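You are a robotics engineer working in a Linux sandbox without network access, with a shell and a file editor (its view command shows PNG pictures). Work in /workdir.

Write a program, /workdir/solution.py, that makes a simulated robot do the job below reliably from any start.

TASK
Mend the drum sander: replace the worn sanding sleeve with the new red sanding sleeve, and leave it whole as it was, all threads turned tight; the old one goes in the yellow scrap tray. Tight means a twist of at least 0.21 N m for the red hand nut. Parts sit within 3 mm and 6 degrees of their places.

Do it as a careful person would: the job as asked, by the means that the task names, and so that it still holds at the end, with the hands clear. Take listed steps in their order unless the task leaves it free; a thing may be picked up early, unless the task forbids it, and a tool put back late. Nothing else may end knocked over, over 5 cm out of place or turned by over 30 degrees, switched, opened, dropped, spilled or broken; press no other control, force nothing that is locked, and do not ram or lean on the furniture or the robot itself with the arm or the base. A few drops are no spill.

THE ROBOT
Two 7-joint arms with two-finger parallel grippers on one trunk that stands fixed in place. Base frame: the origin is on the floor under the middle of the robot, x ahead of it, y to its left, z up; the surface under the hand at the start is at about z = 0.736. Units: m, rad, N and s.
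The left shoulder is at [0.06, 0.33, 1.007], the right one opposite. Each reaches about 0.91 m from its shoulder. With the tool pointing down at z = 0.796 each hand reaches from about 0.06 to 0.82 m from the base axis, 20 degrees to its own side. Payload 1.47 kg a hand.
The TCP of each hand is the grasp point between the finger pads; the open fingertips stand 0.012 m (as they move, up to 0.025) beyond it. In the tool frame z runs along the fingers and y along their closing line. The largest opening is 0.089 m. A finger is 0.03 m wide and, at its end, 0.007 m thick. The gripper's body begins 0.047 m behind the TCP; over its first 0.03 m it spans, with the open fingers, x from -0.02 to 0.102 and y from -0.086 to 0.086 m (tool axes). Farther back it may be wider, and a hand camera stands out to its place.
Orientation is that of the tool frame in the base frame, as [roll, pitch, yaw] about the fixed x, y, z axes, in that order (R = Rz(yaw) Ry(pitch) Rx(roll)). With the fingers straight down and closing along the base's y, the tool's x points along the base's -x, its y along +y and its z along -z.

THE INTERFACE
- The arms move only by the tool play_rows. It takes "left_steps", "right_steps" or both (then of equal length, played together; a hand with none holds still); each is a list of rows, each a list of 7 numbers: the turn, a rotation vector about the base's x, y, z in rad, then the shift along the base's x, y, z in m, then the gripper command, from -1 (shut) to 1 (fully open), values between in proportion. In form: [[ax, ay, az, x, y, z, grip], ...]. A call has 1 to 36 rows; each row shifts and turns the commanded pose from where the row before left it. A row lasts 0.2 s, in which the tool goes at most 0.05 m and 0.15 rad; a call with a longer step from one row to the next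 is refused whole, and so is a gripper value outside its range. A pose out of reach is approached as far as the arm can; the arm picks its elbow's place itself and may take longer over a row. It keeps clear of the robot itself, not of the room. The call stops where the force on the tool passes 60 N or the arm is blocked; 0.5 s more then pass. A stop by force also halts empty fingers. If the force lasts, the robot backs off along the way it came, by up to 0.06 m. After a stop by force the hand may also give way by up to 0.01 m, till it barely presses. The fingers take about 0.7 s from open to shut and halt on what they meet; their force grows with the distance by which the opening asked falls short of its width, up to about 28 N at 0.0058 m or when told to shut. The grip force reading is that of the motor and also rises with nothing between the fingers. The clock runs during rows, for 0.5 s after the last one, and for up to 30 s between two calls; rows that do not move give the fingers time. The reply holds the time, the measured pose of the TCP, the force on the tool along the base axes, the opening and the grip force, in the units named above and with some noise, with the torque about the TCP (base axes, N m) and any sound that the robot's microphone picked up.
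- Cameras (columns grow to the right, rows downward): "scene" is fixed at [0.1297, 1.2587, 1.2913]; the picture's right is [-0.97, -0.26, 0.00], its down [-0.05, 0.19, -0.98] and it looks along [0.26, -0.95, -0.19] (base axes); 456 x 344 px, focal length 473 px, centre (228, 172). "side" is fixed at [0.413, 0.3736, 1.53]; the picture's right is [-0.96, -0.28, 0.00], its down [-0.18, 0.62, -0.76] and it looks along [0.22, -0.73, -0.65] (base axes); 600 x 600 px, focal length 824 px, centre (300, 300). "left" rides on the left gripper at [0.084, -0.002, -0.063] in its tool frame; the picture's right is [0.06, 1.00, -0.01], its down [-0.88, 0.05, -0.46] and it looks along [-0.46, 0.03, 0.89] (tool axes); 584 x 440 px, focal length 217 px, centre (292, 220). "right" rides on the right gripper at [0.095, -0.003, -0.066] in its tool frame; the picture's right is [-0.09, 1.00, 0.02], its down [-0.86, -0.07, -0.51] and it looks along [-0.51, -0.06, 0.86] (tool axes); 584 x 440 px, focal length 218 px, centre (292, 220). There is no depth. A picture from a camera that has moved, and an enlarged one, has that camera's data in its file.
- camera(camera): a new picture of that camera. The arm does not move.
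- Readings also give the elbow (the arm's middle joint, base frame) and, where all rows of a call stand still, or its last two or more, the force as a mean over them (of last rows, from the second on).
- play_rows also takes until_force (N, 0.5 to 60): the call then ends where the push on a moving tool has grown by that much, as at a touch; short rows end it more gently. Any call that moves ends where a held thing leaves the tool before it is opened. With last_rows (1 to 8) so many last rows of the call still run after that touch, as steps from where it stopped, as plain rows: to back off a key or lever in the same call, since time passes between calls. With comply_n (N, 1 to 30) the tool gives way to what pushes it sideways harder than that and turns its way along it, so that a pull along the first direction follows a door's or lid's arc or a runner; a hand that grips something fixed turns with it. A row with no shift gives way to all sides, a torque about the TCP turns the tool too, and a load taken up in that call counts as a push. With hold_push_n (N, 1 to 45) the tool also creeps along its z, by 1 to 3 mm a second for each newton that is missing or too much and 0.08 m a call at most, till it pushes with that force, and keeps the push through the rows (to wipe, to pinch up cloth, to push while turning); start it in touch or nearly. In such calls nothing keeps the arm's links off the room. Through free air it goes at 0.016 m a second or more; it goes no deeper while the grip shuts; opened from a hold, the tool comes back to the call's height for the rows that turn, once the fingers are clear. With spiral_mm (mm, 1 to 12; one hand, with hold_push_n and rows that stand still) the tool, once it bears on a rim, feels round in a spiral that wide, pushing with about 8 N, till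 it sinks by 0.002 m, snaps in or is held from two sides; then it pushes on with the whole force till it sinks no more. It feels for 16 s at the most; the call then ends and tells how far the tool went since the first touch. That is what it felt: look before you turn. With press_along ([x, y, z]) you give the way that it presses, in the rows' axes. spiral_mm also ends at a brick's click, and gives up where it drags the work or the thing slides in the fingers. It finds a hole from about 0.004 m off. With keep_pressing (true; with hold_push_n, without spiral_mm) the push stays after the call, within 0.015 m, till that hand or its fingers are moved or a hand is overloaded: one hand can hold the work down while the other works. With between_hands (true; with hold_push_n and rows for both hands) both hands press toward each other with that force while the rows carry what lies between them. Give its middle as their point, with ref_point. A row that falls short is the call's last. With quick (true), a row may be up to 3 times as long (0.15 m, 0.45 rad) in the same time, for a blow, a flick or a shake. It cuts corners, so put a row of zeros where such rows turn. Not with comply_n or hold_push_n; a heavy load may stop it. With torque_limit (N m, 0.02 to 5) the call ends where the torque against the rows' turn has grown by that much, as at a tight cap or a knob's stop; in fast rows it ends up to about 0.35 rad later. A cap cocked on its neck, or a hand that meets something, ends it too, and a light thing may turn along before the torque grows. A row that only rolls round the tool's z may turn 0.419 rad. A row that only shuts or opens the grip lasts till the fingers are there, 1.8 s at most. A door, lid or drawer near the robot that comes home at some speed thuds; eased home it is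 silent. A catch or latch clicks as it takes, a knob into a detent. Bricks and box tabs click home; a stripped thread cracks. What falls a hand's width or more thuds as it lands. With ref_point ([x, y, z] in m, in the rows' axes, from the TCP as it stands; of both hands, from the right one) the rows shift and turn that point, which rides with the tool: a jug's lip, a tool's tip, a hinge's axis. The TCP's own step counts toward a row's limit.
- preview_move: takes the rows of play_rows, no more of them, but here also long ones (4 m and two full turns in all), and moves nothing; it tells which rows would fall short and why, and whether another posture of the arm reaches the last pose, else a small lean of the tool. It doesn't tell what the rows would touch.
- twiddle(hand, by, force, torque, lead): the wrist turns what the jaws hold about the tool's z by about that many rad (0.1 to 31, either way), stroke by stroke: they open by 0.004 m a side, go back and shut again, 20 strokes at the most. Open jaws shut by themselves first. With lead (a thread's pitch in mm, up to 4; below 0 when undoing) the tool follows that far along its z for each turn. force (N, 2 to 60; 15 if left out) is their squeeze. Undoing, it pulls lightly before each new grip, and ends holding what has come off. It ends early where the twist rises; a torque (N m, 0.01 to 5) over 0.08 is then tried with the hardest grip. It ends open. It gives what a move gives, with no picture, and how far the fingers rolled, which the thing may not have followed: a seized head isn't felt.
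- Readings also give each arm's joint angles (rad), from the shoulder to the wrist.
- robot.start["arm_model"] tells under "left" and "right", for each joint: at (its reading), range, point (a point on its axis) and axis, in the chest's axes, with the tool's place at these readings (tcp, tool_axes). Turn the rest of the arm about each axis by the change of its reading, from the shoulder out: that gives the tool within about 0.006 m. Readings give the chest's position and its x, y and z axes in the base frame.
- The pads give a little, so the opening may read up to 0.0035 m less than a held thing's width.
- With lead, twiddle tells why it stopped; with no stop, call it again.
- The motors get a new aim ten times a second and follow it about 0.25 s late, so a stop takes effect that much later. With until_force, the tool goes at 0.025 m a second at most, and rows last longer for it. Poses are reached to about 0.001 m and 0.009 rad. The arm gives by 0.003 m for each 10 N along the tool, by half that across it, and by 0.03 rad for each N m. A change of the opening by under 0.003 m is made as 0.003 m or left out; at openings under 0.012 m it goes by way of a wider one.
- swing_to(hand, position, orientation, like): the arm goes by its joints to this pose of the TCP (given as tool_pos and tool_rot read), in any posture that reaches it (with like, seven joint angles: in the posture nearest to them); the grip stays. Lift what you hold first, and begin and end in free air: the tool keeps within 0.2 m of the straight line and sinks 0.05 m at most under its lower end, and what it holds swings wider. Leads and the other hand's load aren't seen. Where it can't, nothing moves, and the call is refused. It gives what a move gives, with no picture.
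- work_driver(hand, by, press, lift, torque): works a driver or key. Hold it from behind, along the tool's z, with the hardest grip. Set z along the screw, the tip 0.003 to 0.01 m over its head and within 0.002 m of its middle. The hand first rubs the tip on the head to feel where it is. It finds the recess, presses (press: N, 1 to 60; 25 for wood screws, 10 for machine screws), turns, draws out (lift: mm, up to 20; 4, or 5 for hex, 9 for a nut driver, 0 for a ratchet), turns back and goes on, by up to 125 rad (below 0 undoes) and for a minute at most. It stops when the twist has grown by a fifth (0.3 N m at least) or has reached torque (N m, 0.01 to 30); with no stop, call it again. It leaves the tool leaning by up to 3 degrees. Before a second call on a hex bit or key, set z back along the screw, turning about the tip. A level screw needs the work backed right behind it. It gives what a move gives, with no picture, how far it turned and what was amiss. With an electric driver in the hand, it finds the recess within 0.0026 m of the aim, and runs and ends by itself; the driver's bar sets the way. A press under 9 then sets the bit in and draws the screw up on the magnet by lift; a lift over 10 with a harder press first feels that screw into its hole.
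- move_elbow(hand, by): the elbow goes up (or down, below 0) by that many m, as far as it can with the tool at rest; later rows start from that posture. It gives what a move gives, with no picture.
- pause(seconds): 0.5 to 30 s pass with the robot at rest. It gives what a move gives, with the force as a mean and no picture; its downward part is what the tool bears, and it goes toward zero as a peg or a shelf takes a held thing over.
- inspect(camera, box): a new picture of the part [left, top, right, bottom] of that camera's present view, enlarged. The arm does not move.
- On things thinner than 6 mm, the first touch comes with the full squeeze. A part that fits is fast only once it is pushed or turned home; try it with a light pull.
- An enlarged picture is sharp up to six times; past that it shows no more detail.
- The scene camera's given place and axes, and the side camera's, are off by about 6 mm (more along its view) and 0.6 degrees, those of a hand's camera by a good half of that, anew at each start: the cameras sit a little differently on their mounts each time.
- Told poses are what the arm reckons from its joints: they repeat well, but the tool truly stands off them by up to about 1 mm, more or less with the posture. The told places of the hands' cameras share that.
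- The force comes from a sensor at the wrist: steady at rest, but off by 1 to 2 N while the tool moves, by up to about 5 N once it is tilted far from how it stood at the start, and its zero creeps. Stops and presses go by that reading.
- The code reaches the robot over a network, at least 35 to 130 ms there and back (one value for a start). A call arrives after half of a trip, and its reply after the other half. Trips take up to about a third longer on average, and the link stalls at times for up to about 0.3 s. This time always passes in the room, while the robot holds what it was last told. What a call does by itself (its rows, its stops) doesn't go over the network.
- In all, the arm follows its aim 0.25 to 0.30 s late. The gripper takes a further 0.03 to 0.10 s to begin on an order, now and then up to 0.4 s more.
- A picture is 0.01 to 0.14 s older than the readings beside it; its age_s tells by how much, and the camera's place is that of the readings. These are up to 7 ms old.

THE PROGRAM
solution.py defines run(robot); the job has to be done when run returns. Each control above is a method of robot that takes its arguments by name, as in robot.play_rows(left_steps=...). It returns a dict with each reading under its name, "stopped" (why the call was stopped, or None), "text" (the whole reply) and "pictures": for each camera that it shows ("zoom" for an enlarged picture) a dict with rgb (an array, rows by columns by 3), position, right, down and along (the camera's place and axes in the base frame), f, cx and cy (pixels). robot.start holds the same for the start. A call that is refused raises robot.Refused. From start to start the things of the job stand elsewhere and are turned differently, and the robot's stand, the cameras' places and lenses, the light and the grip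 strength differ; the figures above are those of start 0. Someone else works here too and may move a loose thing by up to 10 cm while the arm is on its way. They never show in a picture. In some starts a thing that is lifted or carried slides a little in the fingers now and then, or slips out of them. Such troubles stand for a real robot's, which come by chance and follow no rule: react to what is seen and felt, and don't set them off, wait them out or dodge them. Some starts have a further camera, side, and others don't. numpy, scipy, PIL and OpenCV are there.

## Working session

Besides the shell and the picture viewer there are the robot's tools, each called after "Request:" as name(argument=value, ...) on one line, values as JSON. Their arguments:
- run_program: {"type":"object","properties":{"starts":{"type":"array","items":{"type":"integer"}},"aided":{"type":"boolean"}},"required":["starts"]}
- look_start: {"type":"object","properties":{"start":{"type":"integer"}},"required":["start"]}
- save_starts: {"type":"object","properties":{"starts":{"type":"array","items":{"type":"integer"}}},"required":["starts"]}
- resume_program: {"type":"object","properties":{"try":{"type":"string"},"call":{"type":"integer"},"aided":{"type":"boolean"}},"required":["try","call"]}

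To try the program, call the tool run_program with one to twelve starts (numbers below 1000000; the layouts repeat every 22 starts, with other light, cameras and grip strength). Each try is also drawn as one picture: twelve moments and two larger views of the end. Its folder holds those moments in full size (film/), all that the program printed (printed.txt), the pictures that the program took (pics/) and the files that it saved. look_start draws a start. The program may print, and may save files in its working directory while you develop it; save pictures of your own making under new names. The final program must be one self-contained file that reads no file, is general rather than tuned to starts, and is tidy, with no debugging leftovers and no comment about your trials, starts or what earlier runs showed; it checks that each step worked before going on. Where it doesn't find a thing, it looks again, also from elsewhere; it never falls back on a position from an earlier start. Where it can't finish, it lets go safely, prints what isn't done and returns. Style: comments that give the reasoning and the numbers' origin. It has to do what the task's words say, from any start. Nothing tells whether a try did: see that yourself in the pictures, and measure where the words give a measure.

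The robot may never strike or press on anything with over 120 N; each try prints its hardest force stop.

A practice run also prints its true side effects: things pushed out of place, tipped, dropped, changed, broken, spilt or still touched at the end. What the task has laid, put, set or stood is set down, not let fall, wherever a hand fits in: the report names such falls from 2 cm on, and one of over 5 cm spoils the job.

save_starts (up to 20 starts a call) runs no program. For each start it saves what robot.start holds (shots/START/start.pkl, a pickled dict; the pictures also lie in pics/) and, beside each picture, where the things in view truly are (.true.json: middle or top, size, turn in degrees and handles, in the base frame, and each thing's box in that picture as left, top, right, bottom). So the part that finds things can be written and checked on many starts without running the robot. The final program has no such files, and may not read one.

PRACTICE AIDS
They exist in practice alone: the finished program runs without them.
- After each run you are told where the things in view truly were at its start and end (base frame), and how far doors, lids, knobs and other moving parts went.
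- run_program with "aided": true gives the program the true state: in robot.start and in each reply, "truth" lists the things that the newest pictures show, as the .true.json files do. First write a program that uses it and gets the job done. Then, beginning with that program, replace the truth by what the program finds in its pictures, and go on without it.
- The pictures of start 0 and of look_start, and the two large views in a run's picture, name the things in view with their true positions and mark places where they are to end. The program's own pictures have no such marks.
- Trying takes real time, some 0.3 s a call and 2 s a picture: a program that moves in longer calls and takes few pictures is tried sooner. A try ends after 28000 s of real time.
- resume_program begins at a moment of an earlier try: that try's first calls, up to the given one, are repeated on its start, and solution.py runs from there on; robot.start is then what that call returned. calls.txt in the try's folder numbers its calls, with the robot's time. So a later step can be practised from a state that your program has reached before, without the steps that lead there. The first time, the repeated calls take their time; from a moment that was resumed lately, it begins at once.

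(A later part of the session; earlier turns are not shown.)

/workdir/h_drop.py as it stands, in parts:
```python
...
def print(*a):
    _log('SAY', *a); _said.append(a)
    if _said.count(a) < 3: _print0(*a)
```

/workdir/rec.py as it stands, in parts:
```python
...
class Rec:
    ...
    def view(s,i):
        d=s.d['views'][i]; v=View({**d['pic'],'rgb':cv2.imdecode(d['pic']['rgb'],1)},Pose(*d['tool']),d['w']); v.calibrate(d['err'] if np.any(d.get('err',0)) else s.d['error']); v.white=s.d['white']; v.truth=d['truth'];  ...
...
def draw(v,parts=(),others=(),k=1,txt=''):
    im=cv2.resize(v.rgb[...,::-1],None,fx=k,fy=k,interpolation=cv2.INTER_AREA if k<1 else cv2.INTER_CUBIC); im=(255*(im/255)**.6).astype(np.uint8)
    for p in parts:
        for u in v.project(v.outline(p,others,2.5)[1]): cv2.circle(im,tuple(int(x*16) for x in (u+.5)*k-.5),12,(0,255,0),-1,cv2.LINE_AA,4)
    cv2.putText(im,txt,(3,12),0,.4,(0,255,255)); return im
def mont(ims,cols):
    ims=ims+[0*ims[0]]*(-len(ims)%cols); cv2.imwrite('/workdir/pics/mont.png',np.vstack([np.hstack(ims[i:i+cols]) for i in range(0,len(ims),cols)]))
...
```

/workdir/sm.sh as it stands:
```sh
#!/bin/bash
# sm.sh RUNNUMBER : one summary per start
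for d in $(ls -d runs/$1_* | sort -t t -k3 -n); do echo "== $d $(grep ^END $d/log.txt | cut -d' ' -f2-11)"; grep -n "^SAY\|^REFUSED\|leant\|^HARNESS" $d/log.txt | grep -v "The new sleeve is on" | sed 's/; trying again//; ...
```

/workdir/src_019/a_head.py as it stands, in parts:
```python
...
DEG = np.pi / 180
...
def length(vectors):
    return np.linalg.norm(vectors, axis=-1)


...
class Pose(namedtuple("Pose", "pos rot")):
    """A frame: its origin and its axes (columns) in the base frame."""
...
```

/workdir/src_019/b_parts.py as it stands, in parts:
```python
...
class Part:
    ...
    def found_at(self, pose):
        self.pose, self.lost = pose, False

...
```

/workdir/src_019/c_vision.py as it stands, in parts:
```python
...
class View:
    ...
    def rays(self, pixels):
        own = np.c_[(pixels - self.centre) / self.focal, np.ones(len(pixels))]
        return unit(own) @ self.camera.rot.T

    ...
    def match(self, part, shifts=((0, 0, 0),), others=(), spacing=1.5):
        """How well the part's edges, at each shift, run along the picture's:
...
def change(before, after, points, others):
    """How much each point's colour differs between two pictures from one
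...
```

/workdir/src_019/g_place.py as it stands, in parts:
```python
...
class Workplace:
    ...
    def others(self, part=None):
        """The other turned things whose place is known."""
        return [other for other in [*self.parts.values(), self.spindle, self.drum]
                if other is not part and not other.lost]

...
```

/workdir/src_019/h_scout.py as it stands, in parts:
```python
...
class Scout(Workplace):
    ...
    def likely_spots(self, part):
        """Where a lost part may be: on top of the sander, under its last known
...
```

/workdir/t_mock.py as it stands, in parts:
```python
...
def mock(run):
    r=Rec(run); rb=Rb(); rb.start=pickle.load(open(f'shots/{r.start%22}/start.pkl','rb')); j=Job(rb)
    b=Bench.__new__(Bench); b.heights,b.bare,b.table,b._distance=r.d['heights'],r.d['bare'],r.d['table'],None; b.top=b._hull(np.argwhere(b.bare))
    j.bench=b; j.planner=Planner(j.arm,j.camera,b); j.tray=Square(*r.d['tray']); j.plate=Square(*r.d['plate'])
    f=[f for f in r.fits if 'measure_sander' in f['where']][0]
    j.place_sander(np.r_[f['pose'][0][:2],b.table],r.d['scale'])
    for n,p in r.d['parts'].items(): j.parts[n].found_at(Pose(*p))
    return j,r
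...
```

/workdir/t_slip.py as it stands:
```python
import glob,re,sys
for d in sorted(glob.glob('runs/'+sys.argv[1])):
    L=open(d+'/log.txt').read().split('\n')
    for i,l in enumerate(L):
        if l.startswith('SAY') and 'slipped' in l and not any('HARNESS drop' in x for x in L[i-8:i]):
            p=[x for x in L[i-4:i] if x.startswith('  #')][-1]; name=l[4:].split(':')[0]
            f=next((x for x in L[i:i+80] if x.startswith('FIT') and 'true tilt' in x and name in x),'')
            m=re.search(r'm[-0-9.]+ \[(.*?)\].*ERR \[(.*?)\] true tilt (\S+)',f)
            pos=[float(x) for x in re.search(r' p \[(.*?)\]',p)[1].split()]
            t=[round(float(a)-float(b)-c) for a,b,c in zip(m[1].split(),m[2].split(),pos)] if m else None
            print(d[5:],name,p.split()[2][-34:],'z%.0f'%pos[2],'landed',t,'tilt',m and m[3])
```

```bash
cd /workdir && python3 t_slip.py '01[45678]_*' 2>&1 | cut -c1-200 | tail -30; ./sm.sh 018 110 9
```

```text
014_start10 flange transfer>mount>feel_round z846 landed [4, 1, -20] tilt 0
014_start2 washer transfer>take>rise>feel z807 landed [-4, 0, -67] tilt 0
014_start7 brush wheel carry_over>go_to_best>travel>go z857 landed [0, -3, -108] tilt 0
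014_start9 flange transfer>mount>lower_load>feel z856 landed [1, 1, -26] tilt 0
015_start16 flange transfer>take>rise>feel z808 landed [1, 1, -68] tilt 0
015_start20 washer carry_over>go_to_best>travel>swing z984 landed [2, -44, -112] tilt 180
015_start6 spacer transfer>take>rise>feel z822 landed [0, -1, -66] tilt 0
015_start6 spacer transfer>take>rise>feel z864 landed [37, -18, -108] tilt 0
015_start6 spacer transfer>take>rise>feel z801 landed [-5, 4, -45] tilt 0
015_start6 spacer carry_over>go_to_best>travel>go z986 landed [4, 52, -230] tilt 0
016_start41 spacer transfer>take>rise>feel z899 landed [0, 1, -54] tilt 0
016_start41 flange carry_over>go_to_best>travel>go z859 landed [1, 1, -111] tilt 0
016_start44 spacer transfer>take>rise>feel z889 landed [-1, 2, -46] tilt 0
016_start44 flange carry_over>go_to_best>travel>swing z981 landed [-49, 17, -241] tilt 0
016_start46 washer carry_over>go_to_best>travel>go z845 landed [159, -102, 71] tilt 0
016_start53 spacer transfer>take>rise>feel z894 landed [-1, -1, -51] tilt 0
016_start61 washer carry_over>go_to_best>travel>go z856 landed [-1, 1, -106] tilt 0
016_start61 spacer park>set_down>lower_load>feel z807 landed [0, 1, -50] tilt 0
016_start61 flange transfer>take>rise>feel z819 landed [2, 1, -68] tilt 0
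017_start49 spacer park>set_down>lower_load>feel z829 landed [10, -7, -85] tilt 0
017_start50 hand nut carry_over>go_to_best>travel>go z854 landed [57, 137, 85] tilt 0
017_start54 spacer transfer>take>rise>feel z809 landed [2, -4, -59] tilt 0
017_start56 washer carry_over>go_to_best>travel>go z878 landed [-2, 1, -135] tilt 0
017_start57 washer carry_over>go_to_best>travel>go z838 landed [16, 141, 78] tilt 0
017_start57 washer park>set_down>lower_load>feel z787 landed [4, -3, 27] tilt 180
018_start72 hand nut carry_over>go_to_best>travel>go z858 landed [33, -131, -101] tilt 180
018_start72 spacer transfer>take>rise>feel z852 landed [6, -9, -96] tilt 0
018_start81 hand nut park>set_down>lower_load>feel z791 landed [-70, -39, -41] tilt 180
018_start81 hand nut transfer>take>rise>feel z803 landed [-2, -5, -53] tilt 180
== runs/018_start70 calls 587 pics 140 sim 964.6 real 1229 cpu 209
254:HARNESS drop new sleeve
257:new sleeve: it slipped out of the fingers
346:HARNESS drop spacer
349:spacer: it slipped out of the fingers
763:Stopped: the spacer is nowhere to be seen.
767:Not done: put on the spacer, put on the brush wheel, put on the washer, screw on the hand nut.
== runs/018_start71 calls 575 pics 112 sim 1222.8 real 1540 cpu 325
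241:HARNESS drop new sleeve
244:new sleeve: it slipped out of the fingers
280:new sleeve: the fingers met something on the way down
292:new sleeve: the fingers met something on the way down
329:new sleeve: the fingers met something on the way down
370:new sleeve: the fingers met something on the way down
407:new sleeve: the fingers met something on the way down
446:new sleeve: the fingers met something on the way down
488:new sleeve: the fingers met something on the way down
== runs/018_start72 calls 754 pics 135 sim 1374.5 real 1492 cpu 221
111:hand nut: it slipped out of the fingers
232:hand nut: it does not stand upright where it was put
435:HARNESS drop flange
438:flange: it slipped out of the fingers
502:spacer: it slipped out of the fingers
534:HARNESS drop spacer
537:spacer: it slipped out of the fingers
590:spacer: it does not stand upright where it was put
683:HARNESS drop washer
== runs/018_start73 calls 1478 pics 396 sim 3761.7 real 4768 cpu 2060
291:HARNESS drop flange
294:flange: it slipped out of the fingers
364:spacer: it is not where it was
395:HARNESS drop spacer
398:spacer: it slipped out of the fingers
523:HARNESS drop hand nut
526:hand nut: it slipped out of the fingers
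700:hand nut: there is no free way for the hand
703:hand nut: there is no free way for the hand
== runs/018_start76 calls 806 pics 187 sim 1491.8 real 1774 cpu 403
269:HARNESS drop new sleeve
272:new sleeve: it slipped out of the fingers
415:new sleeve: it does not stand upright where it was put
532:HARNESS drop brush wheel
535:brush wheel: it slipped out of the fingers
705:brush wheel: there is no free way for the hand
708:brush wheel: there is no free way for the hand
729:brush wheel: there is no free way for the hand
749:brush wheel: there is no free way for the hand
== runs/018_start77 calls 838 pics 156 sim 1462.7 real 1625 cpu 235
264:HARNESS drop new sleeve
267:new sleeve: it slipped out of the fingers
404:new sleeve: it does not stand upright where it was put
474:HARNESS drop flange
477:flange: it slipped out of the fingers
594:HARNESS drop spacer
597:spacer: it slipped out of the fingers
699:spacer: the fingers met something on the way down
717:spacer: the fingers met something on the way down
== runs/018_start78 calls 617 pics 148 sim 1068.2 real 1374 cpu 219
282:HARNESS drop flange
285:flange: it slipped out of the fingers
349:spacer: the fingers did not get it
386:HARNESS drop spacer
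389:spacer: it slipped out of the fingers
802:Stopped: the spacer is nowhere to be seen.
806:Not done: put on the spacer, put on the brush wheel, put on the washer, screw on the hand nut.
== runs/018_start79 calls 601 pics 143 sim 995.0 real 1286 cpu 209
261:HARNESS drop new sleeve
264:new sleeve: it slipped out of the fingers
355:HARNESS drop spacer
358:spacer: it slipped out of the fingers
773:Stopped: the spacer is nowhere to be seen.
777:Not done: put on the spacer, put on the brush wheel, put on the washer, screw on the hand nut.
== runs/018_start81 calls 925 pics 187 sim 1830.4 real 2125 cpu 458
378:HARNESS drop brush wheel
381:brush wheel: it slipped out of the fingers
516:HARNESS drop washer
519:washer: it slipped out of the fingers
586:HARNESS drop hand nut
589:hand nut: it slipped out of the fingers
720:hand nut: it does not stand upright where it was put
893:hand nut: it slipped out of the fingers
926:hand nut: it slipped out of the fingers
== runs/018_start82 calls 714 pics 141 sim 1233.9 real 1377 cpu 171
266:HARNESS drop new sleeve
269:new sleeve: it slipped out of the fingers
456:HARNESS drop spacer
459:spacer: it slipped out of the fingers
620:HARNESS drop brush wheel
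623:brush wheel: it slipped out of the fingers
```

```bash
cd /workdir && cat t_seek.py t_mock.py rec.py | head -90; grep -n "^FIT" runs/018_start70/log.txt | awk -F: '$1>349' | cut -c1-170 | sed 's/FIT [a-z_>]* //' | head -24
```

```text
# replay every logged examine offline: t_seek.py RUNGLOB
from t_mock import *
def replay(run):
    j,r=mock(run); V=r.d['views']; idx=[i for i,v in enumerate(V) if 'two_sides' in v['where']]
    for a,b in list(zip(idx[::2],idx[1::2]))[:1]:
        F=[f for f in r.fits if b in f['views']]
        if not F: continue
        name=F[0]['name']
        j.place_sander(j.spindle.pose.pos,r.d['scale'])
        for f in r.fits:
            if f['views'][-1]<a and f['name'] in j.parts and f['m']>.6 and 'measure_load' not in f['where']: j.parts[f['name']].found_at(Pose(*f['pose']))
        p=j.parts[name]; p.lost=True; views=[r.view(a),r.view(b)]
        g,rg=ray_gaps(*views,(views[0].size/2)[None],(views[1].size/2)[None]); spot=views[0].camera.pos+rg[0,0]*views[0].rays((views[0].size/2)[None])[0]
        spot=j.seat(p)-.01*UP if np.median([f['pose'][0][2] for f in F])>j.bench.table+.06 else np.r_[spot[:2],j.bench.table]
        j.look_from_two_sides=lambda s:views; t=time.time()
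        if len(sys.argv)>2:
            print(spot,j.bench.table,j.spindle.middle,F[0]['truth'],[(f['m'].round(2),f['pose'][0]) for f in F])
            for f in F: print([(o.name,r.part(f).share_inside(o),o.share_inside(r.part(f))) for o in j.others(p) if r.part(f).clashes([o])])
            continue
        S=sorted(j.sightings(p,spot),key=lambda s:-s[1]); T=F[0]['truth']
        print(run,a,name,'%.1fs'%(time.time()-t),T and T.get('tilt'),[('%.2f'%m,T and ((p.at(q).middle-T['centre'])*1000).round(0).tolist(),round(p.at(q).tilt/DEG)) for q,m in S[:4]])
for r in runs(sys.argv[1]):
    if any('two_sides' in v['where'] for v in r.d['views']): replay(r.run)
from rec import *
np.set_printoptions(precision=2,suppress=True,linewidth=200)
class Rb: 
    class Refused(Exception): pass
def mock(run):
    r=Rec(run); rb=Rb(); rb.start=pickle.load(open(f'shots/{r.start%22}/start.pkl','rb')); j=Job(rb)
    b=Bench.__new__(Bench); b.heights,b.bare,b.table,b._distance=r.d['heights'],r.d['bare'],r.d['table'],None; b.top=b._hull(np.argwhere(b.bare))
    j.bench=b; j.planner=Planner(j.arm,j.camera,b); j.tray=Square(*r.d['tray']); j.plate=Square(*r.d['plate'])
    f=[f for f in r.fits if 'measure_sander' in f['where']][0]
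    j.place_sander(np.r_[f['pose'][0][:2],b.table],r.d['scale'])
    for n,p in r.d['parts'].items(): j.parts[n].found_at(Pose(*p))
    return j,r
def setq(j,q):
    t=j.arm.chain.unfold(np.array([q]))[0]; j.arm.joints=np.array(q); j.arm.tool=j.arm.aim=Pose(t.pos[0],t.rot[0])
if __name__=='__main__':
    j,r=mock('013_start3'); c=j.arm.chain
    for pos,q in (([.5878,-.2532,.8956],[-.9,.5,-.4,0]),([.5872,-.2535,1.0321],[-1.9,.8,.1,-.3])):
        Q,ok=c.follow(np.array([[-q[0],.4,q[0],1.9,*q[1:]]]),stacked([Pose(np.array(pos),attitude(-7*DEG,49*DEG))]),20); setq(j,Q[0]); print(Q,ok)
        j.arm.opening=.05; j.hold=j.parts['new sleeve'],j.arm.tool; j.parts['new sleeve'].pose=Pose(j.arm.tool.pos+[.007,-.001,-.0625],UPRIGHT)
        j.arm.go=lambda g:print('go',g.pos)
        def sw(g,p):
            print('swing',g.pos,p); print(c.unfold(np.linspace(j.arm.joints,p,6))[0].pos.T)
        j.arm.swing=sw
        j.carry_over(j.seat(j.parts['new sleeve']))
import json,glob,pickle,time,sys
exec(''.join(open(f).read() for f in sorted(glob.glob('/workdir/src/*.py'))))
np.set_printoptions(precision=2,suppress=True,linewidth=200)
class Rec:
    def __init__(s,run): s.d=pickle.load(open(f'/workdir/runs/{run}/rec.pkl','rb')); s.fits=s.d['fits']; s.run=run; s.start=int(run.split('start')[1])
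    def view(s,i):
        d=s.d['views'][i]; v=View({**d['pic'],'rgb':cv2.imdecode(d['pic']['rgb'],1)},Pose(*d['tool']),d['w']); v.calibrate(d['err'] if np.any(d.get('err',0)) else s.d['error']); v.white=s.d['white']; v.truth=d['truth']; return v
    def part(s,f):
        n=f['name']; return Part(n,DRUM if n=='drum' else SPINDLE if n=='spindle' else HANDLING[n].rings,f['scale'],Pose(*f['pose']))
def runs(pat): return [Rec(f.split('/')[-2]) for f in sorted(glob.glob(f'/workdir/runs/{pat}/rec.pkl'))]
def draw(v,parts=(),others=(),k=1,txt=''):
    im=cv2.resize(v.rgb[...,::-1],None,fx=k,fy=k,interpolation=cv2.INTER_AREA if k<1 else cv2.INTER_CUBIC); im=(255*(im/255)**.6).astype(np.uint8)
    for p in parts:
        for u in v.project(v.outline(p,others,2.5)[1]): cv2.circle(im,tuple(int(x*16) for x in (u+.5)*k-.5),12,(0,255,0),-1,cv2.LINE_AA,4)
    cv2.putText(im,txt,(3,12),0,.4,(0,255,255)); return im
def mont(ims,cols):
    ims=ims+[0*ims[0]]*(-len(ims)%cols); cv2.imwrite('/workdir/pics/mont.png',np.vstack([np.hstack(ims[i:i+cols]) for i in range(0,len(ims),cols)]))
if __name__=='__main__':  # rec.py cols scale run:view ...
    ims=[]
    for a in sys.argv[3:]:
        r,vs=a.split(':'); r=Rec(r)
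        for i in vs.split(','):
            i=int(i)%len(r.d['views']); ims.append(draw(r.view(i),[r.part(f) for f in r.fits if i in f['views']],k=float(sys.argv[2]),txt=f"{r.run} v{i} {r.d['views'][i]['where'][-40:]}"))
    mont(ims,int(sys.argv[1]))
359:spacer v57 m0.20 [676.3 -80.3 843.6] tilt [0.5 0.5] T1 s0.955 ERR [357.3  22.7  92.6] true tilt 90 size [0.026, 0.026, 0.02]
360:spacer v57 m0.28 [567.4 -86.5 845. ] tilt [4.9 0.3] T5 s0.955 ERR [248.4  16.5  94. ] true tilt 90 size [0.026, 0.026, 0.02]
361:spacer v57 m0.26 [646.3 -45.  836.3] tilt [ 0.8 -0.3] T1 s0.955 ERR [327.3  58.   85.3] true tilt 90 size [0.026, 0.026, 0.02]
362:spacer v57 m0.09 [677.3 -36.2 834.1] tilt [  0.5 -18.3] T19 s0.955 ERR [358.3  66.8  83.1] true tilt 90 size [0.026, 0.026, 0.02]
363:spacer v57 m0.22 [646.1 -47.4 838.6] tilt [-21.1  -2.1] T22 s0.955 ERR [327.1  55.6  87.6] true tilt 90 size [0.026, 0.026, 0.02]
364:spacer v57 m0.31 [ 703.  -111.1  833.3] tilt [-57.2   2.7] T92 s0.955 ERR [384.   -8.1  82.3] true tilt 90 size [0.026, 0.026, 0.02]
365:spacer v57 m0.42 [646.6 -48.1 838.4] tilt [ 11.6 -56.1] T90 s0.955 ERR [327.6  54.9  87.4] true tilt 90 size [0.026, 0.026, 0.02]
372:spacer v59 m0.13 [676.2 -79.7 845.8] tilt [ 1.2 -1.5] T2 s0.955 ERR [357.2  23.3  94.8] true tilt 90 size [0.026, 0.026, 0.02]
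373:spacer v59 m0.43 [ 627.  -127.   740.9] tilt [-4.6 -3.2] T6 s0.955 ERR [308.  -24.  -10.1] true tilt 90 size [0.026, 0.026, 0.02]
374:spacer v59 m0.23 [716.2 -35.1 735. ] tilt [0.7 7.9] T8 s0.955 ERR [397.2  67.9 -16. ] true tilt 90 size [0.026, 0.026, 0.02]
375:spacer v59 m0.16 [665.4 -66.5 738.3] tilt [-16.2 -15. ] T23 s0.955 ERR [346.4  36.5 -12.7] true tilt 90 size [0.026, 0.026, 0.02]
376:spacer v59 m0.22 [716.2 -50.9 765.2] tilt [-5.2 25.5] T27 s0.955 ERR [397.2  52.1  14.2] true tilt 90 size [0.026, 0.026, 0.02]
377:spacer v59 m0.04 [675.  -54.6 737.1] tilt [ 42.6 -38.3] T90 s0.955 ERR [356.   48.4 -13.9] true tilt 90 size [0.026, 0.026, 0.02]
378:spacer v59 m0.32 [715.8 -37.9 737.7] tilt [-57.3  -0.2] T88 s0.955 ERR [396.8  65.1 -13.3] true tilt 90 size [0.026, 0.026, 0.02]
422:spacer v73 m0.13 [676.3 -80.6 843.9] tilt [ 1.2 -2.6] T3 s0.955 ERR [357.3  22.4  92.9] true tilt 90 size [0.026, 0.026, 0.02]
423:spacer v73 m0.39 [ 628.2 -126.8  747.7] tilt [ 0.4 -1.6] T2 s0.955 ERR [309.2 -23.8  -3.3] true tilt 90 size [0.026, 0.026, 0.02]
424:spacer v73 m0.25 [658.5 -86.  751.7] tilt [-1.2  3.3] T4 s0.955 ERR [339.5  17.    0.7] true tilt 90 size [0.026, 0.026, 0.02]
425:spacer v73 m0.17 [662.8 -87.1 745.2] tilt [-12.8  -7.3] T15 s0.955 ERR [343.8  15.9  -5.8] true tilt 90 size [0.026, 0.026, 0.02]
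426:spacer v73 m0.28 [659.4 -89.3 752.4] tilt [  2.7 -16. ] T16 s0.955 ERR [340.4  13.7   1.4] true tilt 90 size [0.026, 0.026, 0.02]
427:spacer v73 m0.49 [ 629.8 -129.4  740.5] tilt [ 1.4 57.3] T90 s0.955 ERR [310.8 -26.4 -10.5] true tilt 90 size [0.026, 0.026, 0.02]
428:spacer v73 m0.37 [619.5 -58.1 737.6] tilt [-49.4 -29. ] T93 s0.955 ERR [300.5  44.9 -13.4] true tilt 90 size [0.026, 0.026, 0.02]
435:spacer v75 m0.40 [ 622.5 -127.5  741.8] tilt [-3.5 -2.6] T4 s0.955 ERR [303.5 -24.5  -9.2] true tilt 90 size [0.026, 0.026, 0.02]
436:spacer v75 m0.52 [ 624.8 -126.8  741.9] tilt [5.  0.1] T5 s0.955 ERR [305.8 -23.8  -9.1] true tilt 90 size [0.026, 0.026, 0.02]
437:spacer v75 m0.22 [ 636.5 -279.3  750.8] tilt [ 6.5 19.6] T21 s0.955 ERR [ 317.5 -176.3   -0.2] true tilt 90 size [0.026, 0.026, 0.02]
```

```bash
cd /workdir && cat > t_chg.py <<'E'
from t_mock import *
ims=[]
for run in sys.argv[1:]:
    j,r=mock(run); V=r.d['views']
    first=[i for i,v in enumerate(V) if 'survey' in v['where'] and 'calibrate' not in v['where']]
    rev=[i for i,v in enumerate(V) if 'revisit' in v['where']][:len(first)]
    print(first,rev)
    pairs=[]
    for b in rev:
        a=min(first,key=lambda a:length(V[a]['tool'][0]-V[b]['tool'][0])); pairs.append((r.view(a),r.view(b)))
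    part=j.parts['spacer']; part.lost=True
    points,known=j.bench.points(0.008,split=2),j.others()
    changes=np.array([change(o,n,points,known) for o,n in pairs])
    share=np.nansum(changes,0)/(np.isfinite(changes).sum(0)+.5)
    low=np.kron(j.bench.top&(j.bench.heights<5),np.ones((2,2)))
    im=np.dstack([low*90,share*255,np.isfinite(changes).sum(0)*15]).astype(np.uint8)[60:240,40:][::-1,::-1]
    ims.append(cv2.resize(im,(584,440),interpolation=0)); 
    T=[t['centre'] for _,n in pairs for t in n.truth if 'spacer' in t['name']]; print(T[:1],T[-1:])
    ims.append(draw(pairs[5][1]))
    j.first_views=None; j.revisit=lambda v:pairs; print([s[:2] for s in j.likely_spots(part)])
mont(ims,2)
E
python3 t_chg.py 018_start70 018_start79; sed -n 290,325p src/c_vision.py
```

```text
[0, 1, 2, 3, 4, 5, 6, 7, 8, 10, 11, 12] [60, 61, 62, 63, 64, 65, 66, 67, 68, 69, 70, 71]
[[0.319, -0.103, 0.751]] [[0.319, -0.103, 0.751]]
[array([ 0.67, -0.08]), array([ 0.67, -0.09]), array([ 0.65, -0.12]), array([ 0.67, -0.21]), array([ 0.53, -0.13]), array([ 0.67, -0.36]), array([ 0.54, -0.06]), array([ 0.66, -0.41])]
[0, 1, 2, 3, 4, 5, 6, 7, 8, 10, 11, 12] [63, 64, 65, 66, 67, 68, 69, 70, 71, 72, 73, 74]
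[[0.54, 0.46, 0.745]] [[0.54, 0.46, 0.745]]
[array([ 0.68, -0.19]), array([ 0.67, -0.19]), array([ 0.66, -0.23]), array([ 0.59, -0.21]), array([ 0.72, -0.22]), array([ 0.63, -0.33]), array([ 0.67, -0.48]), array([ 0.68, -0.52])]

def change(before, after, points, others):
    """How much each point's colour differs between two pictures from one
    place (0 to 1); NaN where the others or the fingers hide it."""
    seen = after.sees(points.reshape(-1, 3), others).reshape(points.shape[:-1])
    old, new = (view.sample(np.log(cv2.GaussianBlur(view.rgb + np.float32(15), (0, 0), 1.2)),
                            view.project(points)) for view in (before, after))
    # The arm's shadow is soft and wide, and so drops out with the local mean.
    shift = (new - old) * seen[..., None]
    shift -= cv2.GaussianBlur(shift.clip(-0.15, 0.15), (0, 0), 10)
    return np.where(ndimage.binary_erosion(seen), ((length(shift) - 0.06) / 0.15).clip(0, 1), np.nan)


def stereo_points(one, other):
    """Surface points from two views that look down from the same height."""
    base = other.camera.pos - one.camera.pos
    across = unit(np.cross(-UP, base))
    axes = np.c_[unit(base), across, np.cross(unit(base), across)]
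    focal, size, centre = 210, (640, 660), (380, 330)
    lens = np.array([[focal, 0, centre[0]], [0, focal, centre[1]], [0, 0, 1]])
    images, valid = [], []
    for view in (one, other):
        own = np.array([[view.focal, 0, view.centre[0]], [0, view.focal, view.centre[1]], [0, 0, 1]])
        warp = lens @ axes.T @ view.camera.rot @ np.linalg.inv(own)
        image = cv2.GaussianBlur(view.rgb * (120 / np.median(view.rgb)), (0, 0), 0.6)
        images.append(cv2.warpPerspective(image.clip(0, 255).astype(np.uint8), warp, size))
        pixels = np.indices(view.size).T.reshape(-1, 2)
        seen = view.sees(view.camera.pos + view.rays(pixels)).reshape(view.size[::-1])
        seen = cv2.warpPerspective(seen.astype(np.uint8), warp, size)
        valid.append(cv2.erode(seen, np.ones((9, 9))))
    matcher = cv2.StereoSGBM_create(0, 112, 5, P1=600, P2=2400, disp12MaxDiff=1, preFilterCap=31,
                                    uniquenessRatio=10, speckleWindowSize=60, speckleRange=1,
                                    mode=cv2.STEREO_SGBM_MODE_HH)
    disparity = matcher.compute(*images).astype(np.float32) / 16
    row, column = np.indices(disparity.shape, np.float32)
```

View /workdir/pics/mont.png

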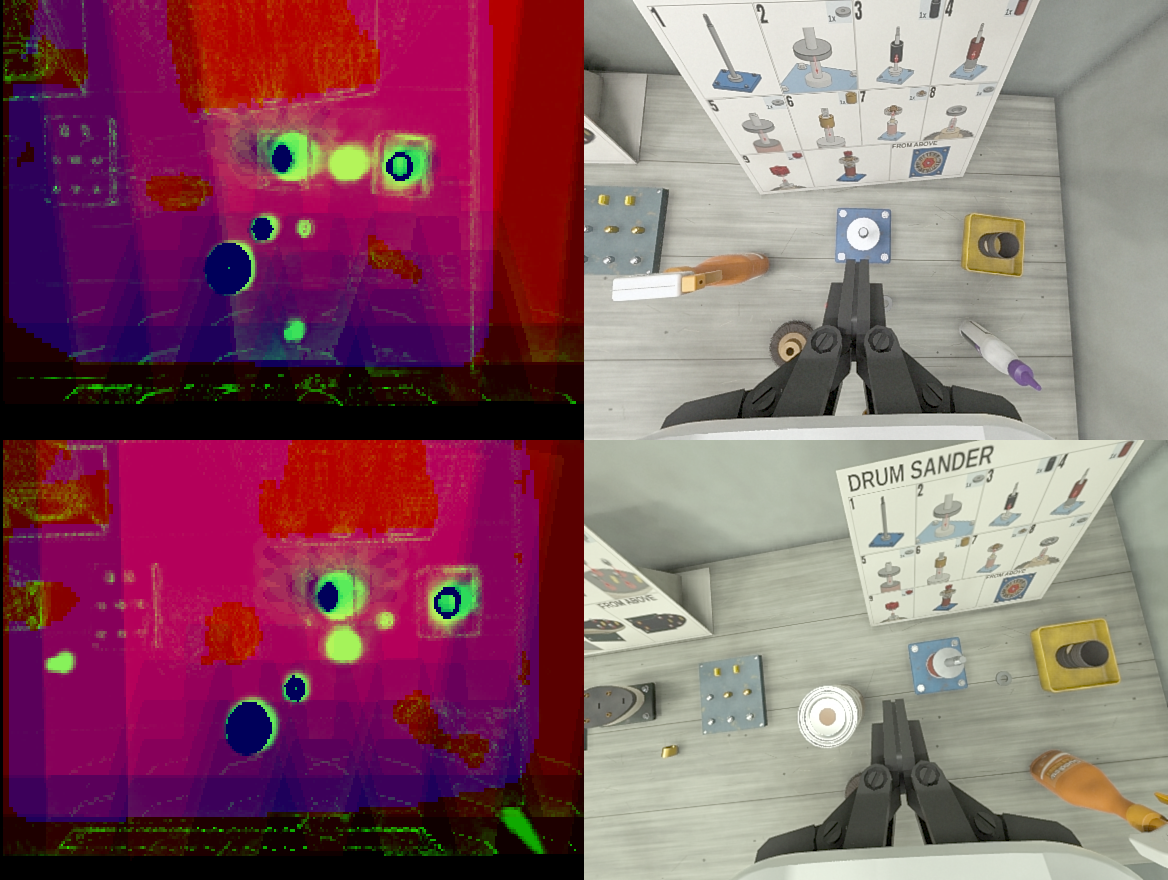

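```bash
cd /workdir && cat > t_spots.py <<'E'
from t_mock import *
run=sys.argv[1]; j,r=mock(run); V=r.d['views']; idx=[i for i,v in enumerate(V) if 'two_sides' in v['where']]
for a,b in zip(idx[::2],idx[1::2]):
    F=[f for f in r.fits if b in f['views']]; out=[]
    for v in map(r.view,(a,b)):
        ray=v.rays((v.size/2)[None])[0]; out.append((v.camera.pos+ray*(j.bench.table+.01-v.camera.pos[2])/ray[2])[:2])
    f=max(F,key=lambda f:f['m']) if F else None
    print(a,b,*out,f and (f['name'],round(f['m'],2),r.part(f).middle,round(r.part(f).tilt/DEG),f['truth'] and (f['truth']['centre'],f['truth'].get('tilt'))))
E
python3 t_spots.py 018_start70
```

```text
45 46 [ 0.66 -0.12] [ 0.57 -0.08] ('new sleeve', np.float64(0.74), array([ 0.68, -0.07,  0.85]), 2, ([0.684, -0.071, 0.854], 4))
56 57 [ 0.63 -0.08] [ 0.49 -0.2 ] ('spacer', np.float64(0.42), array([ 0.65, -0.05,  0.84]), 90, ([0.319, -0.103, 0.751], 90))
58 59 [ 0.53 -0.13] [ 0.67 -0.08] ('spacer', np.float64(0.43), array([ 0.63, -0.13,  0.74]), 6, ([0.319, -0.103, 0.751], 90))
72 73 [ 0.51 -0.15] [ 0.65 -0.1 ] ('spacer', np.float64(0.49), array([ 0.63, -0.13,  0.74]), 90, ([0.319, -0.103, 0.751], 90))
74 75 [ 0.67 -0.23] [ 0.67 -0.22] ('spacer', np.float64(0.52), array([ 0.62, -0.13,  0.74]), 5, ([0.319, -0.103, 0.751], 90))
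76 77 [ 0.68 -0.26] [ 0.69 -0.27] ('spacer', np.float64(0.26), array([ 0.64, -0.3 ,  0.79]), 87, ([0.319, -0.103, 0.751], 90))
78 79 [ 0.53 -0.13] [ 0.53 -0.13] ('spacer', np.float64(0.49), array([ 0.63, -0.13,  0.74]), 4, ([0.319, -0.103, 0.751], 90))
80 81 [ 0.64 -0.35] [ 0.67 -0.37] ('spacer', np.float64(0.35), array([ 0.65, -0.41,  0.76]), 87, ([0.319, -0.103, 0.751], 90))
82 83 [ 0.66 -0.4 ] [ 0.55 -0.42] ('spacer', np.float64(0.36), array([ 0.62, -0.35,  0.74]), 90, ([0.319, -0.103, 0.751], 90))
84 85 [ 0.6  -0.14] [ 0.63 -0.05] ('spacer', np.float64(0.5), array([ 0.66, -0.12,  0.83]), 90, ([0.319, -0.103, 0.751], 90))
86 87 [ 0.67 -0.08] [ 0.66 -0.08] ('spacer', np.float64(0.42), array([ 0.72, -0.13,  0.74]), 2, ([0.319, -0.103, 0.751], 90))
100 101 [ 0.57 -0.11] [ 0.63 -0.13] ('spacer', np.float64(0.47), array([ 0.63, -0.13,  0.74]), 19, ([0.319, -0.103, 0.751], 90))
102 103 [ 0.67 -0.23] [ 0.67 -0.23] ('spacer', np.float64(0.47), array([ 0.63, -0.13,  0.75]), 2, ([0.319, -0.103, 0.751], 90))
104 105 [ 0.66 -0.27] [ 0.66 -0.28] ('spacer', np.float64(0.4), array([ 0.64, -0.29,  0.79]), 85, ([0.319, -0.103, 0.751], 90))
106 107 [ 0.53 -0.13] [ 0.53 -0.12] ('spacer', np.float64(0.44), array([ 0.63, -0.13,  0.74]), 1, ([0.319, -0.103, 0.751], 90))
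108 109 [ 0.63 -0.36] [ 0.67 -0.36] ('spacer', np.float64(0.34), array([ 0.65, -0.32,  0.75]), 90, ([0.319, -0.103, 0.751], 90))
110 111 [ 0.55 -0.06] [ 0.56 -0.06] ('spacer', np.float64(0.49), array([ 0.63, -0.04,  0.74]), 3, ([0.319, -0.103, 0.751], 90))
112 113 [ 0.68 -0.11] [ 0.67 -0.02] ('spacer', np.float64(0.43), array([ 0.64, -0.1 ,  0.82]), 89, ([0.319, -0.103, 0.751], 90))
114 115 [ 0.58 -0.09] [ 0.66 -0.11] ('spacer', np.float64(0.5), array([ 0.63, -0.04,  0.74]), 4, ([0.319, -0.103, 0.751], 90))
128 129 [ 0.55 -0.17] [ 0.64 -0.1 ] ('spacer', np.float64(0.52), array([ 0.63, -0.13,  0.74]), 17, ([0.319, -0.103, 0.751], 90))
130 131 [ 0.67 -0.23] [ 0.67 -0.23] ('spacer', np.float64(0.47), array([ 0.63, -0.13,  0.74]), 3, ([0.319, -0.103, 0.751], 90))
132 133 [ 0.66 -0.27] [ 0.66 -0.26] ('spacer', np.float64(0.44), array([ 0.61, -0.23,  0.77]), 91, ([0.319, -0.103, 0.751], 90))
134 135 [ 0.53 -0.13] [ 0.53 -0.12] ('spacer', np.float64(0.41), array([ 0.62, -0.13,  0.75]), 6, ([0.319, -0.103, 0.751], 90))
136 137 [ 0.67 -0.36] [ 0.66 -0.36] ('spacer', np.float64(0.37), array([ 0.66, -0.37,  0.76]), 22, ([0.319, -0.103, 0.751], 90))
138 139 [ 0.65 -0.4 ] [ 0.51 -0.38] ('spacer', np.float64(0.45), array([ 0.67, -0.41,  0.74]), 87, ([0.319, -0.103, 0.751], 90))
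```

```bash
cd /workdir && for s in 71 73 76 77; do echo == $s; python3 t_spots.py 018_start$s | sed 's/np.float64//; s/array//' | awk 'NR<=7' | cut -c1-150; done
```

```text
== 71
46 47 [ 0.67 -0.06] [ 0.68 -0.09] ('new sleeve', (0.51), ([ 0.68, -0.07,  0.79]), 0, ([0.59, -0.146, 0.76], 90))
48 49 [ 0.62 -0.1 ] [ 0.62 -0.1 ] ('new sleeve', (0.93), ([ 0.59, -0.15,  0.76]), 89, ([0.59, -0.146, 0.76], 90))
52 53 [ 0.47 -0.1 ] [ 0.56 -0.14] ('new sleeve', (0.57), ([ 0.68, -0.07,  0.79]), 19, ([0.59, -0.146, 0.76], 90))
54 55 [ 0.59 -0.15] [ 0.59 -0.15] ('new sleeve', (0.89), ([ 0.59, -0.15,  0.76]), 89, ([0.59, -0.146, 0.76], 90))
57 58 [ 0.4  -0.18] [ 0.67 -0.06] ('new sleeve', (0.38), ([ 0.64, -0.1 ,  0.77]), 92, ([0.59, -0.146, 0.76], 90))
59 60 [ 0.59 -0.14] [ 0.59 -0.15] ('new sleeve', (0.89), ([ 0.59, -0.15,  0.76]), 90, ([0.59, -0.146, 0.76], 90))
62 63 [ 0.68 -0.08] [ 0.64 -0.06] ('new sleeve', (0.53), ([ 0.64, -0.09,  0.78]), 92, ([0.59, -0.146, 0.76], 90))
== 73
49 50 [ 0.67 -0.13] [ 0.62 -0.07] ('flange', (0.63), ([ 0.67, -0.08,  0.82]), 6, ([0.665, -0.08, 0.758], 0))
51 52 [ 0.56 -0.17] [ 0.66 -0.08] ('flange', (0.94), ([0.55, 0.03, 0.73]), 5, ([0.552, 0.029, 0.737], 180))
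58 59 [ 0.54 -0.  ] [0.54 0.  ] ('spacer', (0.92), ([ 0.5 , -0.  ,  0.74]), 0, ([0.503, -0.004, 0.743], 0))
62 63 [ 0.67 -0.13] [ 0.61 -0.07] ('spacer', (0.55), ([ 0.63, -0.07,  0.82]), 92, ([0.503, -0.004, 0.826], 0))
64 65 [ 0.57 -0.04] [ 0.57 -0.04] ('spacer', (0.93), ([ 0.57, -0.07,  0.74]), 1, ([0.503, -0.004, 0.826], 0))
80 81 [ 0.65 -0.17] [ 0.63 -0.04] ('hand nut', (0.33), ([ 0.78, -0.09,  0.88]), 3, ([0.548, 0.08, 0.752], 90))
82 83 [ 0.63 -0.11] [ 0.53 -0.1 ] ('hand nut', (0.33), ([ 0.66, -0.09,  0.75]), 159, ([0.548, 0.08, 0.752], 90))
== 76
47 48 [ 0.69 -0.11] [ 0.68 -0.09] ('new sleeve', (0.5), ([ 0.68, -0.1 ,  0.8 ]), 1, ([0.741, -0.196, 0.766], 90))
49 50 [ 0.71 -0.14] [ 0.51 -0.22] ('new sleeve', (0.64), ([ 0.68, -0.13,  0.75]), 91, ([0.741, -0.196, 0.766], 90))
63 64 [ 0.68 -0.14] [ 0.48 -0.22] ('new sleeve', (0.64), ([ 0.67, -0.13,  0.77]), 88, ([0.741, -0.196, 0.766], 90))
65 66 [0.41 0.  ] [0.41 0.01] ('new sleeve', (0.37), ([ 0.42, -0.  ,  0.75]), 2, ([0.741, -0.196, 0.766], 90))
67 68 [ 0.59 -0.27] [ 0.59 -0.27] ('new sleeve', (0.62), ([ 0.57, -0.23,  0.77]), 18, ([0.741, -0.196, 0.766], 90))
69 70 [ 0.73 -0.22] [ 0.76 -0.2 ] ('new sleeve', (0.91), ([ 0.74, -0.2 ,  0.76]), 90, ([0.741, -0.196, 0.766], 90))
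74 75 [ 0.53 -0.38] [ 0.55 -0.39] ('new sleeve', (0.96), ([ 0.53, -0.39,  0.77]), 0, ([0.532, -0.388, 0.768], 0))
== 77
48 49 [ 0.59 -0.09] [ 0.68 -0.12] ('new sleeve', (0.49), ([ 0.69, -0.13,  0.81]), 1, ([0.739, -0.253, 0.773], 90))
50 51 [ 0.55 -0.23] [ 0.73 -0.19] ('new sleeve', (0.51), ([ 0.68, -0.13,  0.81]), 2, ([0.739, -0.253, 0.773], 90))
64 65 [ 0.6  -0.23] [ 0.69 -0.17] ('new sleeve', (0.52), ([ 0.71, -0.13,  0.78]), 92, ([0.739, -0.253, 0.773], 90))
66 67 [ 0.49 -0.26] [ 0.5  -0.26] ('new sleeve', (0.74), ([ 0.47, -0.22,  0.78]), 19, ([0.739, -0.253, 0.773], 90))
68 69 [0.37 0.  ] [0.47 0.14] ('new sleeve', (0.51), ([0.47, 0.14, 0.77]), 20, ([0.739, -0.253, 0.773], 90))
70 71 [ 0.6  -0.31] [ 0.73 -0.27] ('new sleeve', (0.88), ([ 0.74, -0.25,  0.77]), 90, ([0.739, -0.253, 0.773], 90))
75 76 [0.36 0.06] [0.36 0.06] ('new sleeve', (0.97), ([0.35, 0.02, 0.78]), 0, ([0.348, 0.025, 0.775], 0))
```

```bash
cd /workdir && cat t_tight.py; for s in 71 73 76 77; do python3 t_spots.py 018_start$s | sed 's/np.float64//; s/array//' | awk '/\(0\.[89]/' | tail -1 | cut -c1-150; done
```

```text
from t_mock import *
for run,name in (('017_start48','hand nut'),('017_start56','hand nut'),('017_start57','spacer')):
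    j,r=mock(run); p=j.parts[name]; print(run,p.middle,p.tilt/DEG,j.spindle.middle)
    Q,ok=j.arm.chain.solve(stacked([j.camera.tool_for(np.array([.55,0,1.2]))])); setq(j,Q[0]); j.arm.opening=j.opening_for(p)
    j.arm.go=lambda g:None; j.arm.swing=lambda g,q:True
    r0=j.planner.rate
    def rate(tools,*a):
        m,t=r0(tools,*a); M=m.max(0); print([(round(heading_of(tools[k].rot)/DEG),round(lean_of(tools[k].rot)/DEG),round(M[k]*1e3)) for k in np.argsort(-M)[:8]]); return m,t
    j.planner.rate=rate
    try: t=j.approach(p); print('->',heading_of(t.rot)/DEG,lean_of(t.rot)/DEG)
    except Trouble as e: print(e)
109 110 [ 0.53 -0.2 ] [ 0.59 -0.14] ('new sleeve', (0.94), ([ 0.65, -0.25,  0.77]), 1, ([0.59, -0.146, 0.76], 90))
64 65 [ 0.57 -0.04] [ 0.57 -0.04] ('spacer', (0.93), ([ 0.57, -0.07,  0.74]), 1, ([0.503, -0.004, 0.826], 0))
74 75 [ 0.53 -0.38] [ 0.55 -0.39] ('new sleeve', (0.96), ([ 0.53, -0.39,  0.77]), 0, ([0.532, -0.388, 0.768], 0))
153 154 [ 0.47 -0.17] [ 0.53 -0.14] ('spacer', (0.81), ([ 0.53, -0.15,  0.76]), 90, ([0.527, -0.148, 0.761], 90))
```

```bash
cd /workdir && cat > t_cases.py <<'E'
from t_mock import *
CASES=[('018_start71','new sleeve'),('018_start73','hand nut'),('018_start76','brush wheel'),('018_start77','spacer'),('017_start48','hand nut'),('017_start50','new sleeve'),('017_start56','hand nut'),('017_start57','spacer'),('017_start60','flange')]
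def case(run,name):
    j,r=mock(run); F=[f for f in r.fits if f['name']==name and 'sightings' in f['where'] and f['truth'] and f['m']>.6 and length(r.part(f).middle-f['truth']['centre'])<.008]
    f=F[-1]; j.parts[name].found_at(Pose(*f['pose'])); return j,r,f
if __name__=='__main__':
    ims=[]
    for run,name in CASES:
        j,r,f=case(run,name); p=j.parts[name]; print(run,name,p.middle,p.axis,round(p.tilt/DEG),round((p.lowest-j.bench.table)*1e3),j.spindle.middle,f['m'],r.d['views'][f['views'][0]]['n'])
        v=max(map(r.view,f['views']),key=lambda v:v.match(p)[0]); ims.append(draw(v,[p],k=.62,txt=run))
    mont(ims,3)
E
python3 t_cases.py
```

```text
018_start71 new sleeve [ 0.59 -0.15  0.76] [ 0.9   0.43 -0.01] 91 -3 [ 0.68 -0.07  0.82] 0.9050626751089192 559
018_start73 hand nut [0.55 0.08 0.75] [ 0.73 -0.68 -0.02] 91 -2 [ 0.66 -0.08  0.82] 0.764584287276246 1471
018_start76 brush wheel [ 0.61 -0.03  0.76] [ 0.33 -0.19 -0.93] 158 -1 [ 0.68 -0.1   0.82] 0.6175796697285635 523
018_start77 spacer [ 0.53 -0.15  0.76] [ 0.95 -0.32 -0.  ] 90 -4 [ 0.69 -0.13  0.83] 0.8094391259468015 823
017_start48 hand nut [0.7  0.03 0.75] [ 0.01 -0.02 -1.  ] 179 3 [ 0.67 -0.08  0.82] 0.6500357348710091 498Traceback (most recent call last):
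  File "/workdir/t_cases.py", line 9, in <module>
    j,r,f=case(run,name); p=j.parts[name]; print(run,name,p.middle,p.axis,round(p.tilt/DEG),round((p.lowest-j.bench.table)*1e3),j.spindle.middle,f['m'],r.d['views'][f['views'][0]]['n'])
          ~~~~^^^^^^^^^^
  File "/workdir/t_cases.py", line 5, in case
    f=F[-1]; j.parts[name].found_at(Pose(*f['pose'])); return j,r,f
      ~^^^^
IndexError: list index out of range
```

View /workdir/pics/mont.png

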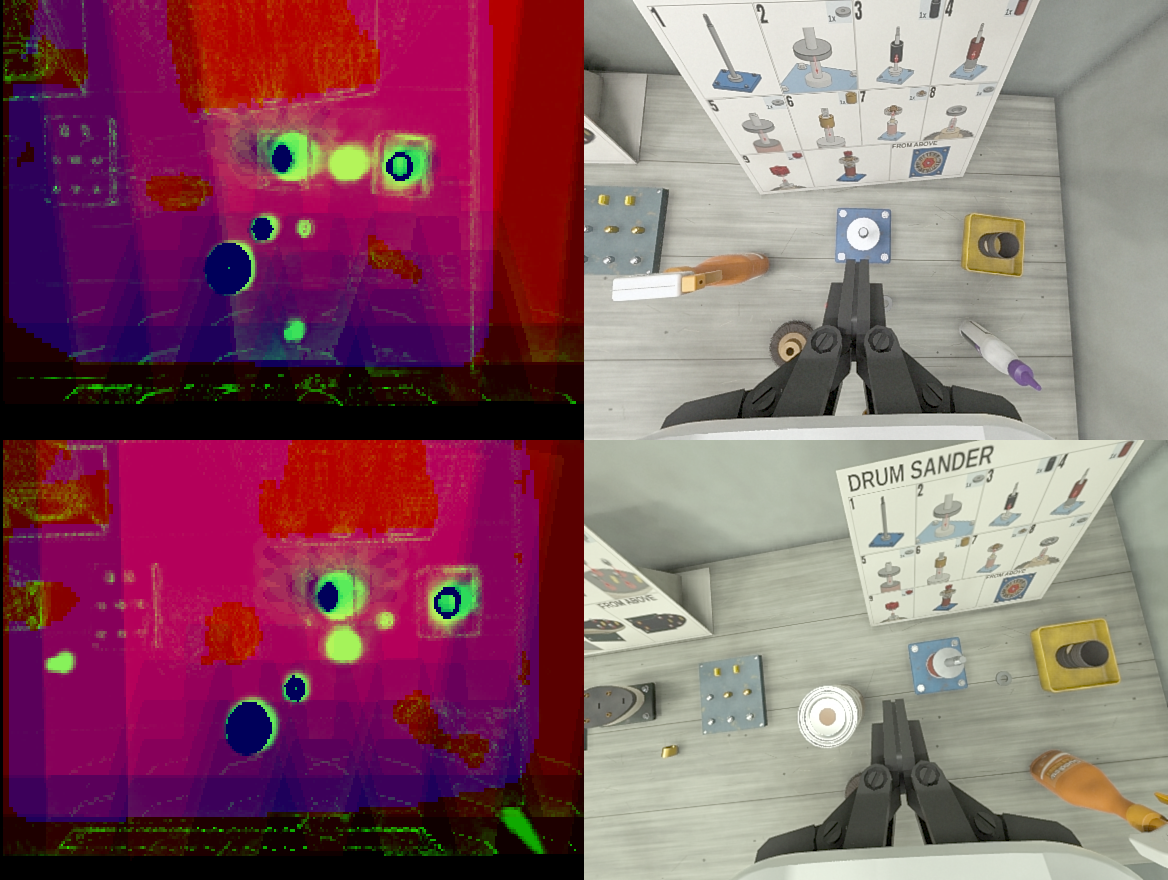

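```bash
cd /workdir && sed -i "s/,('017_start48.*\]$/]/; s/mont(ims,3)/mont(ims,2)/; s/k=.62/k=.75/" t_cases.py && python3 t_cases.py >/dev/null
```

```text
(no output)
```

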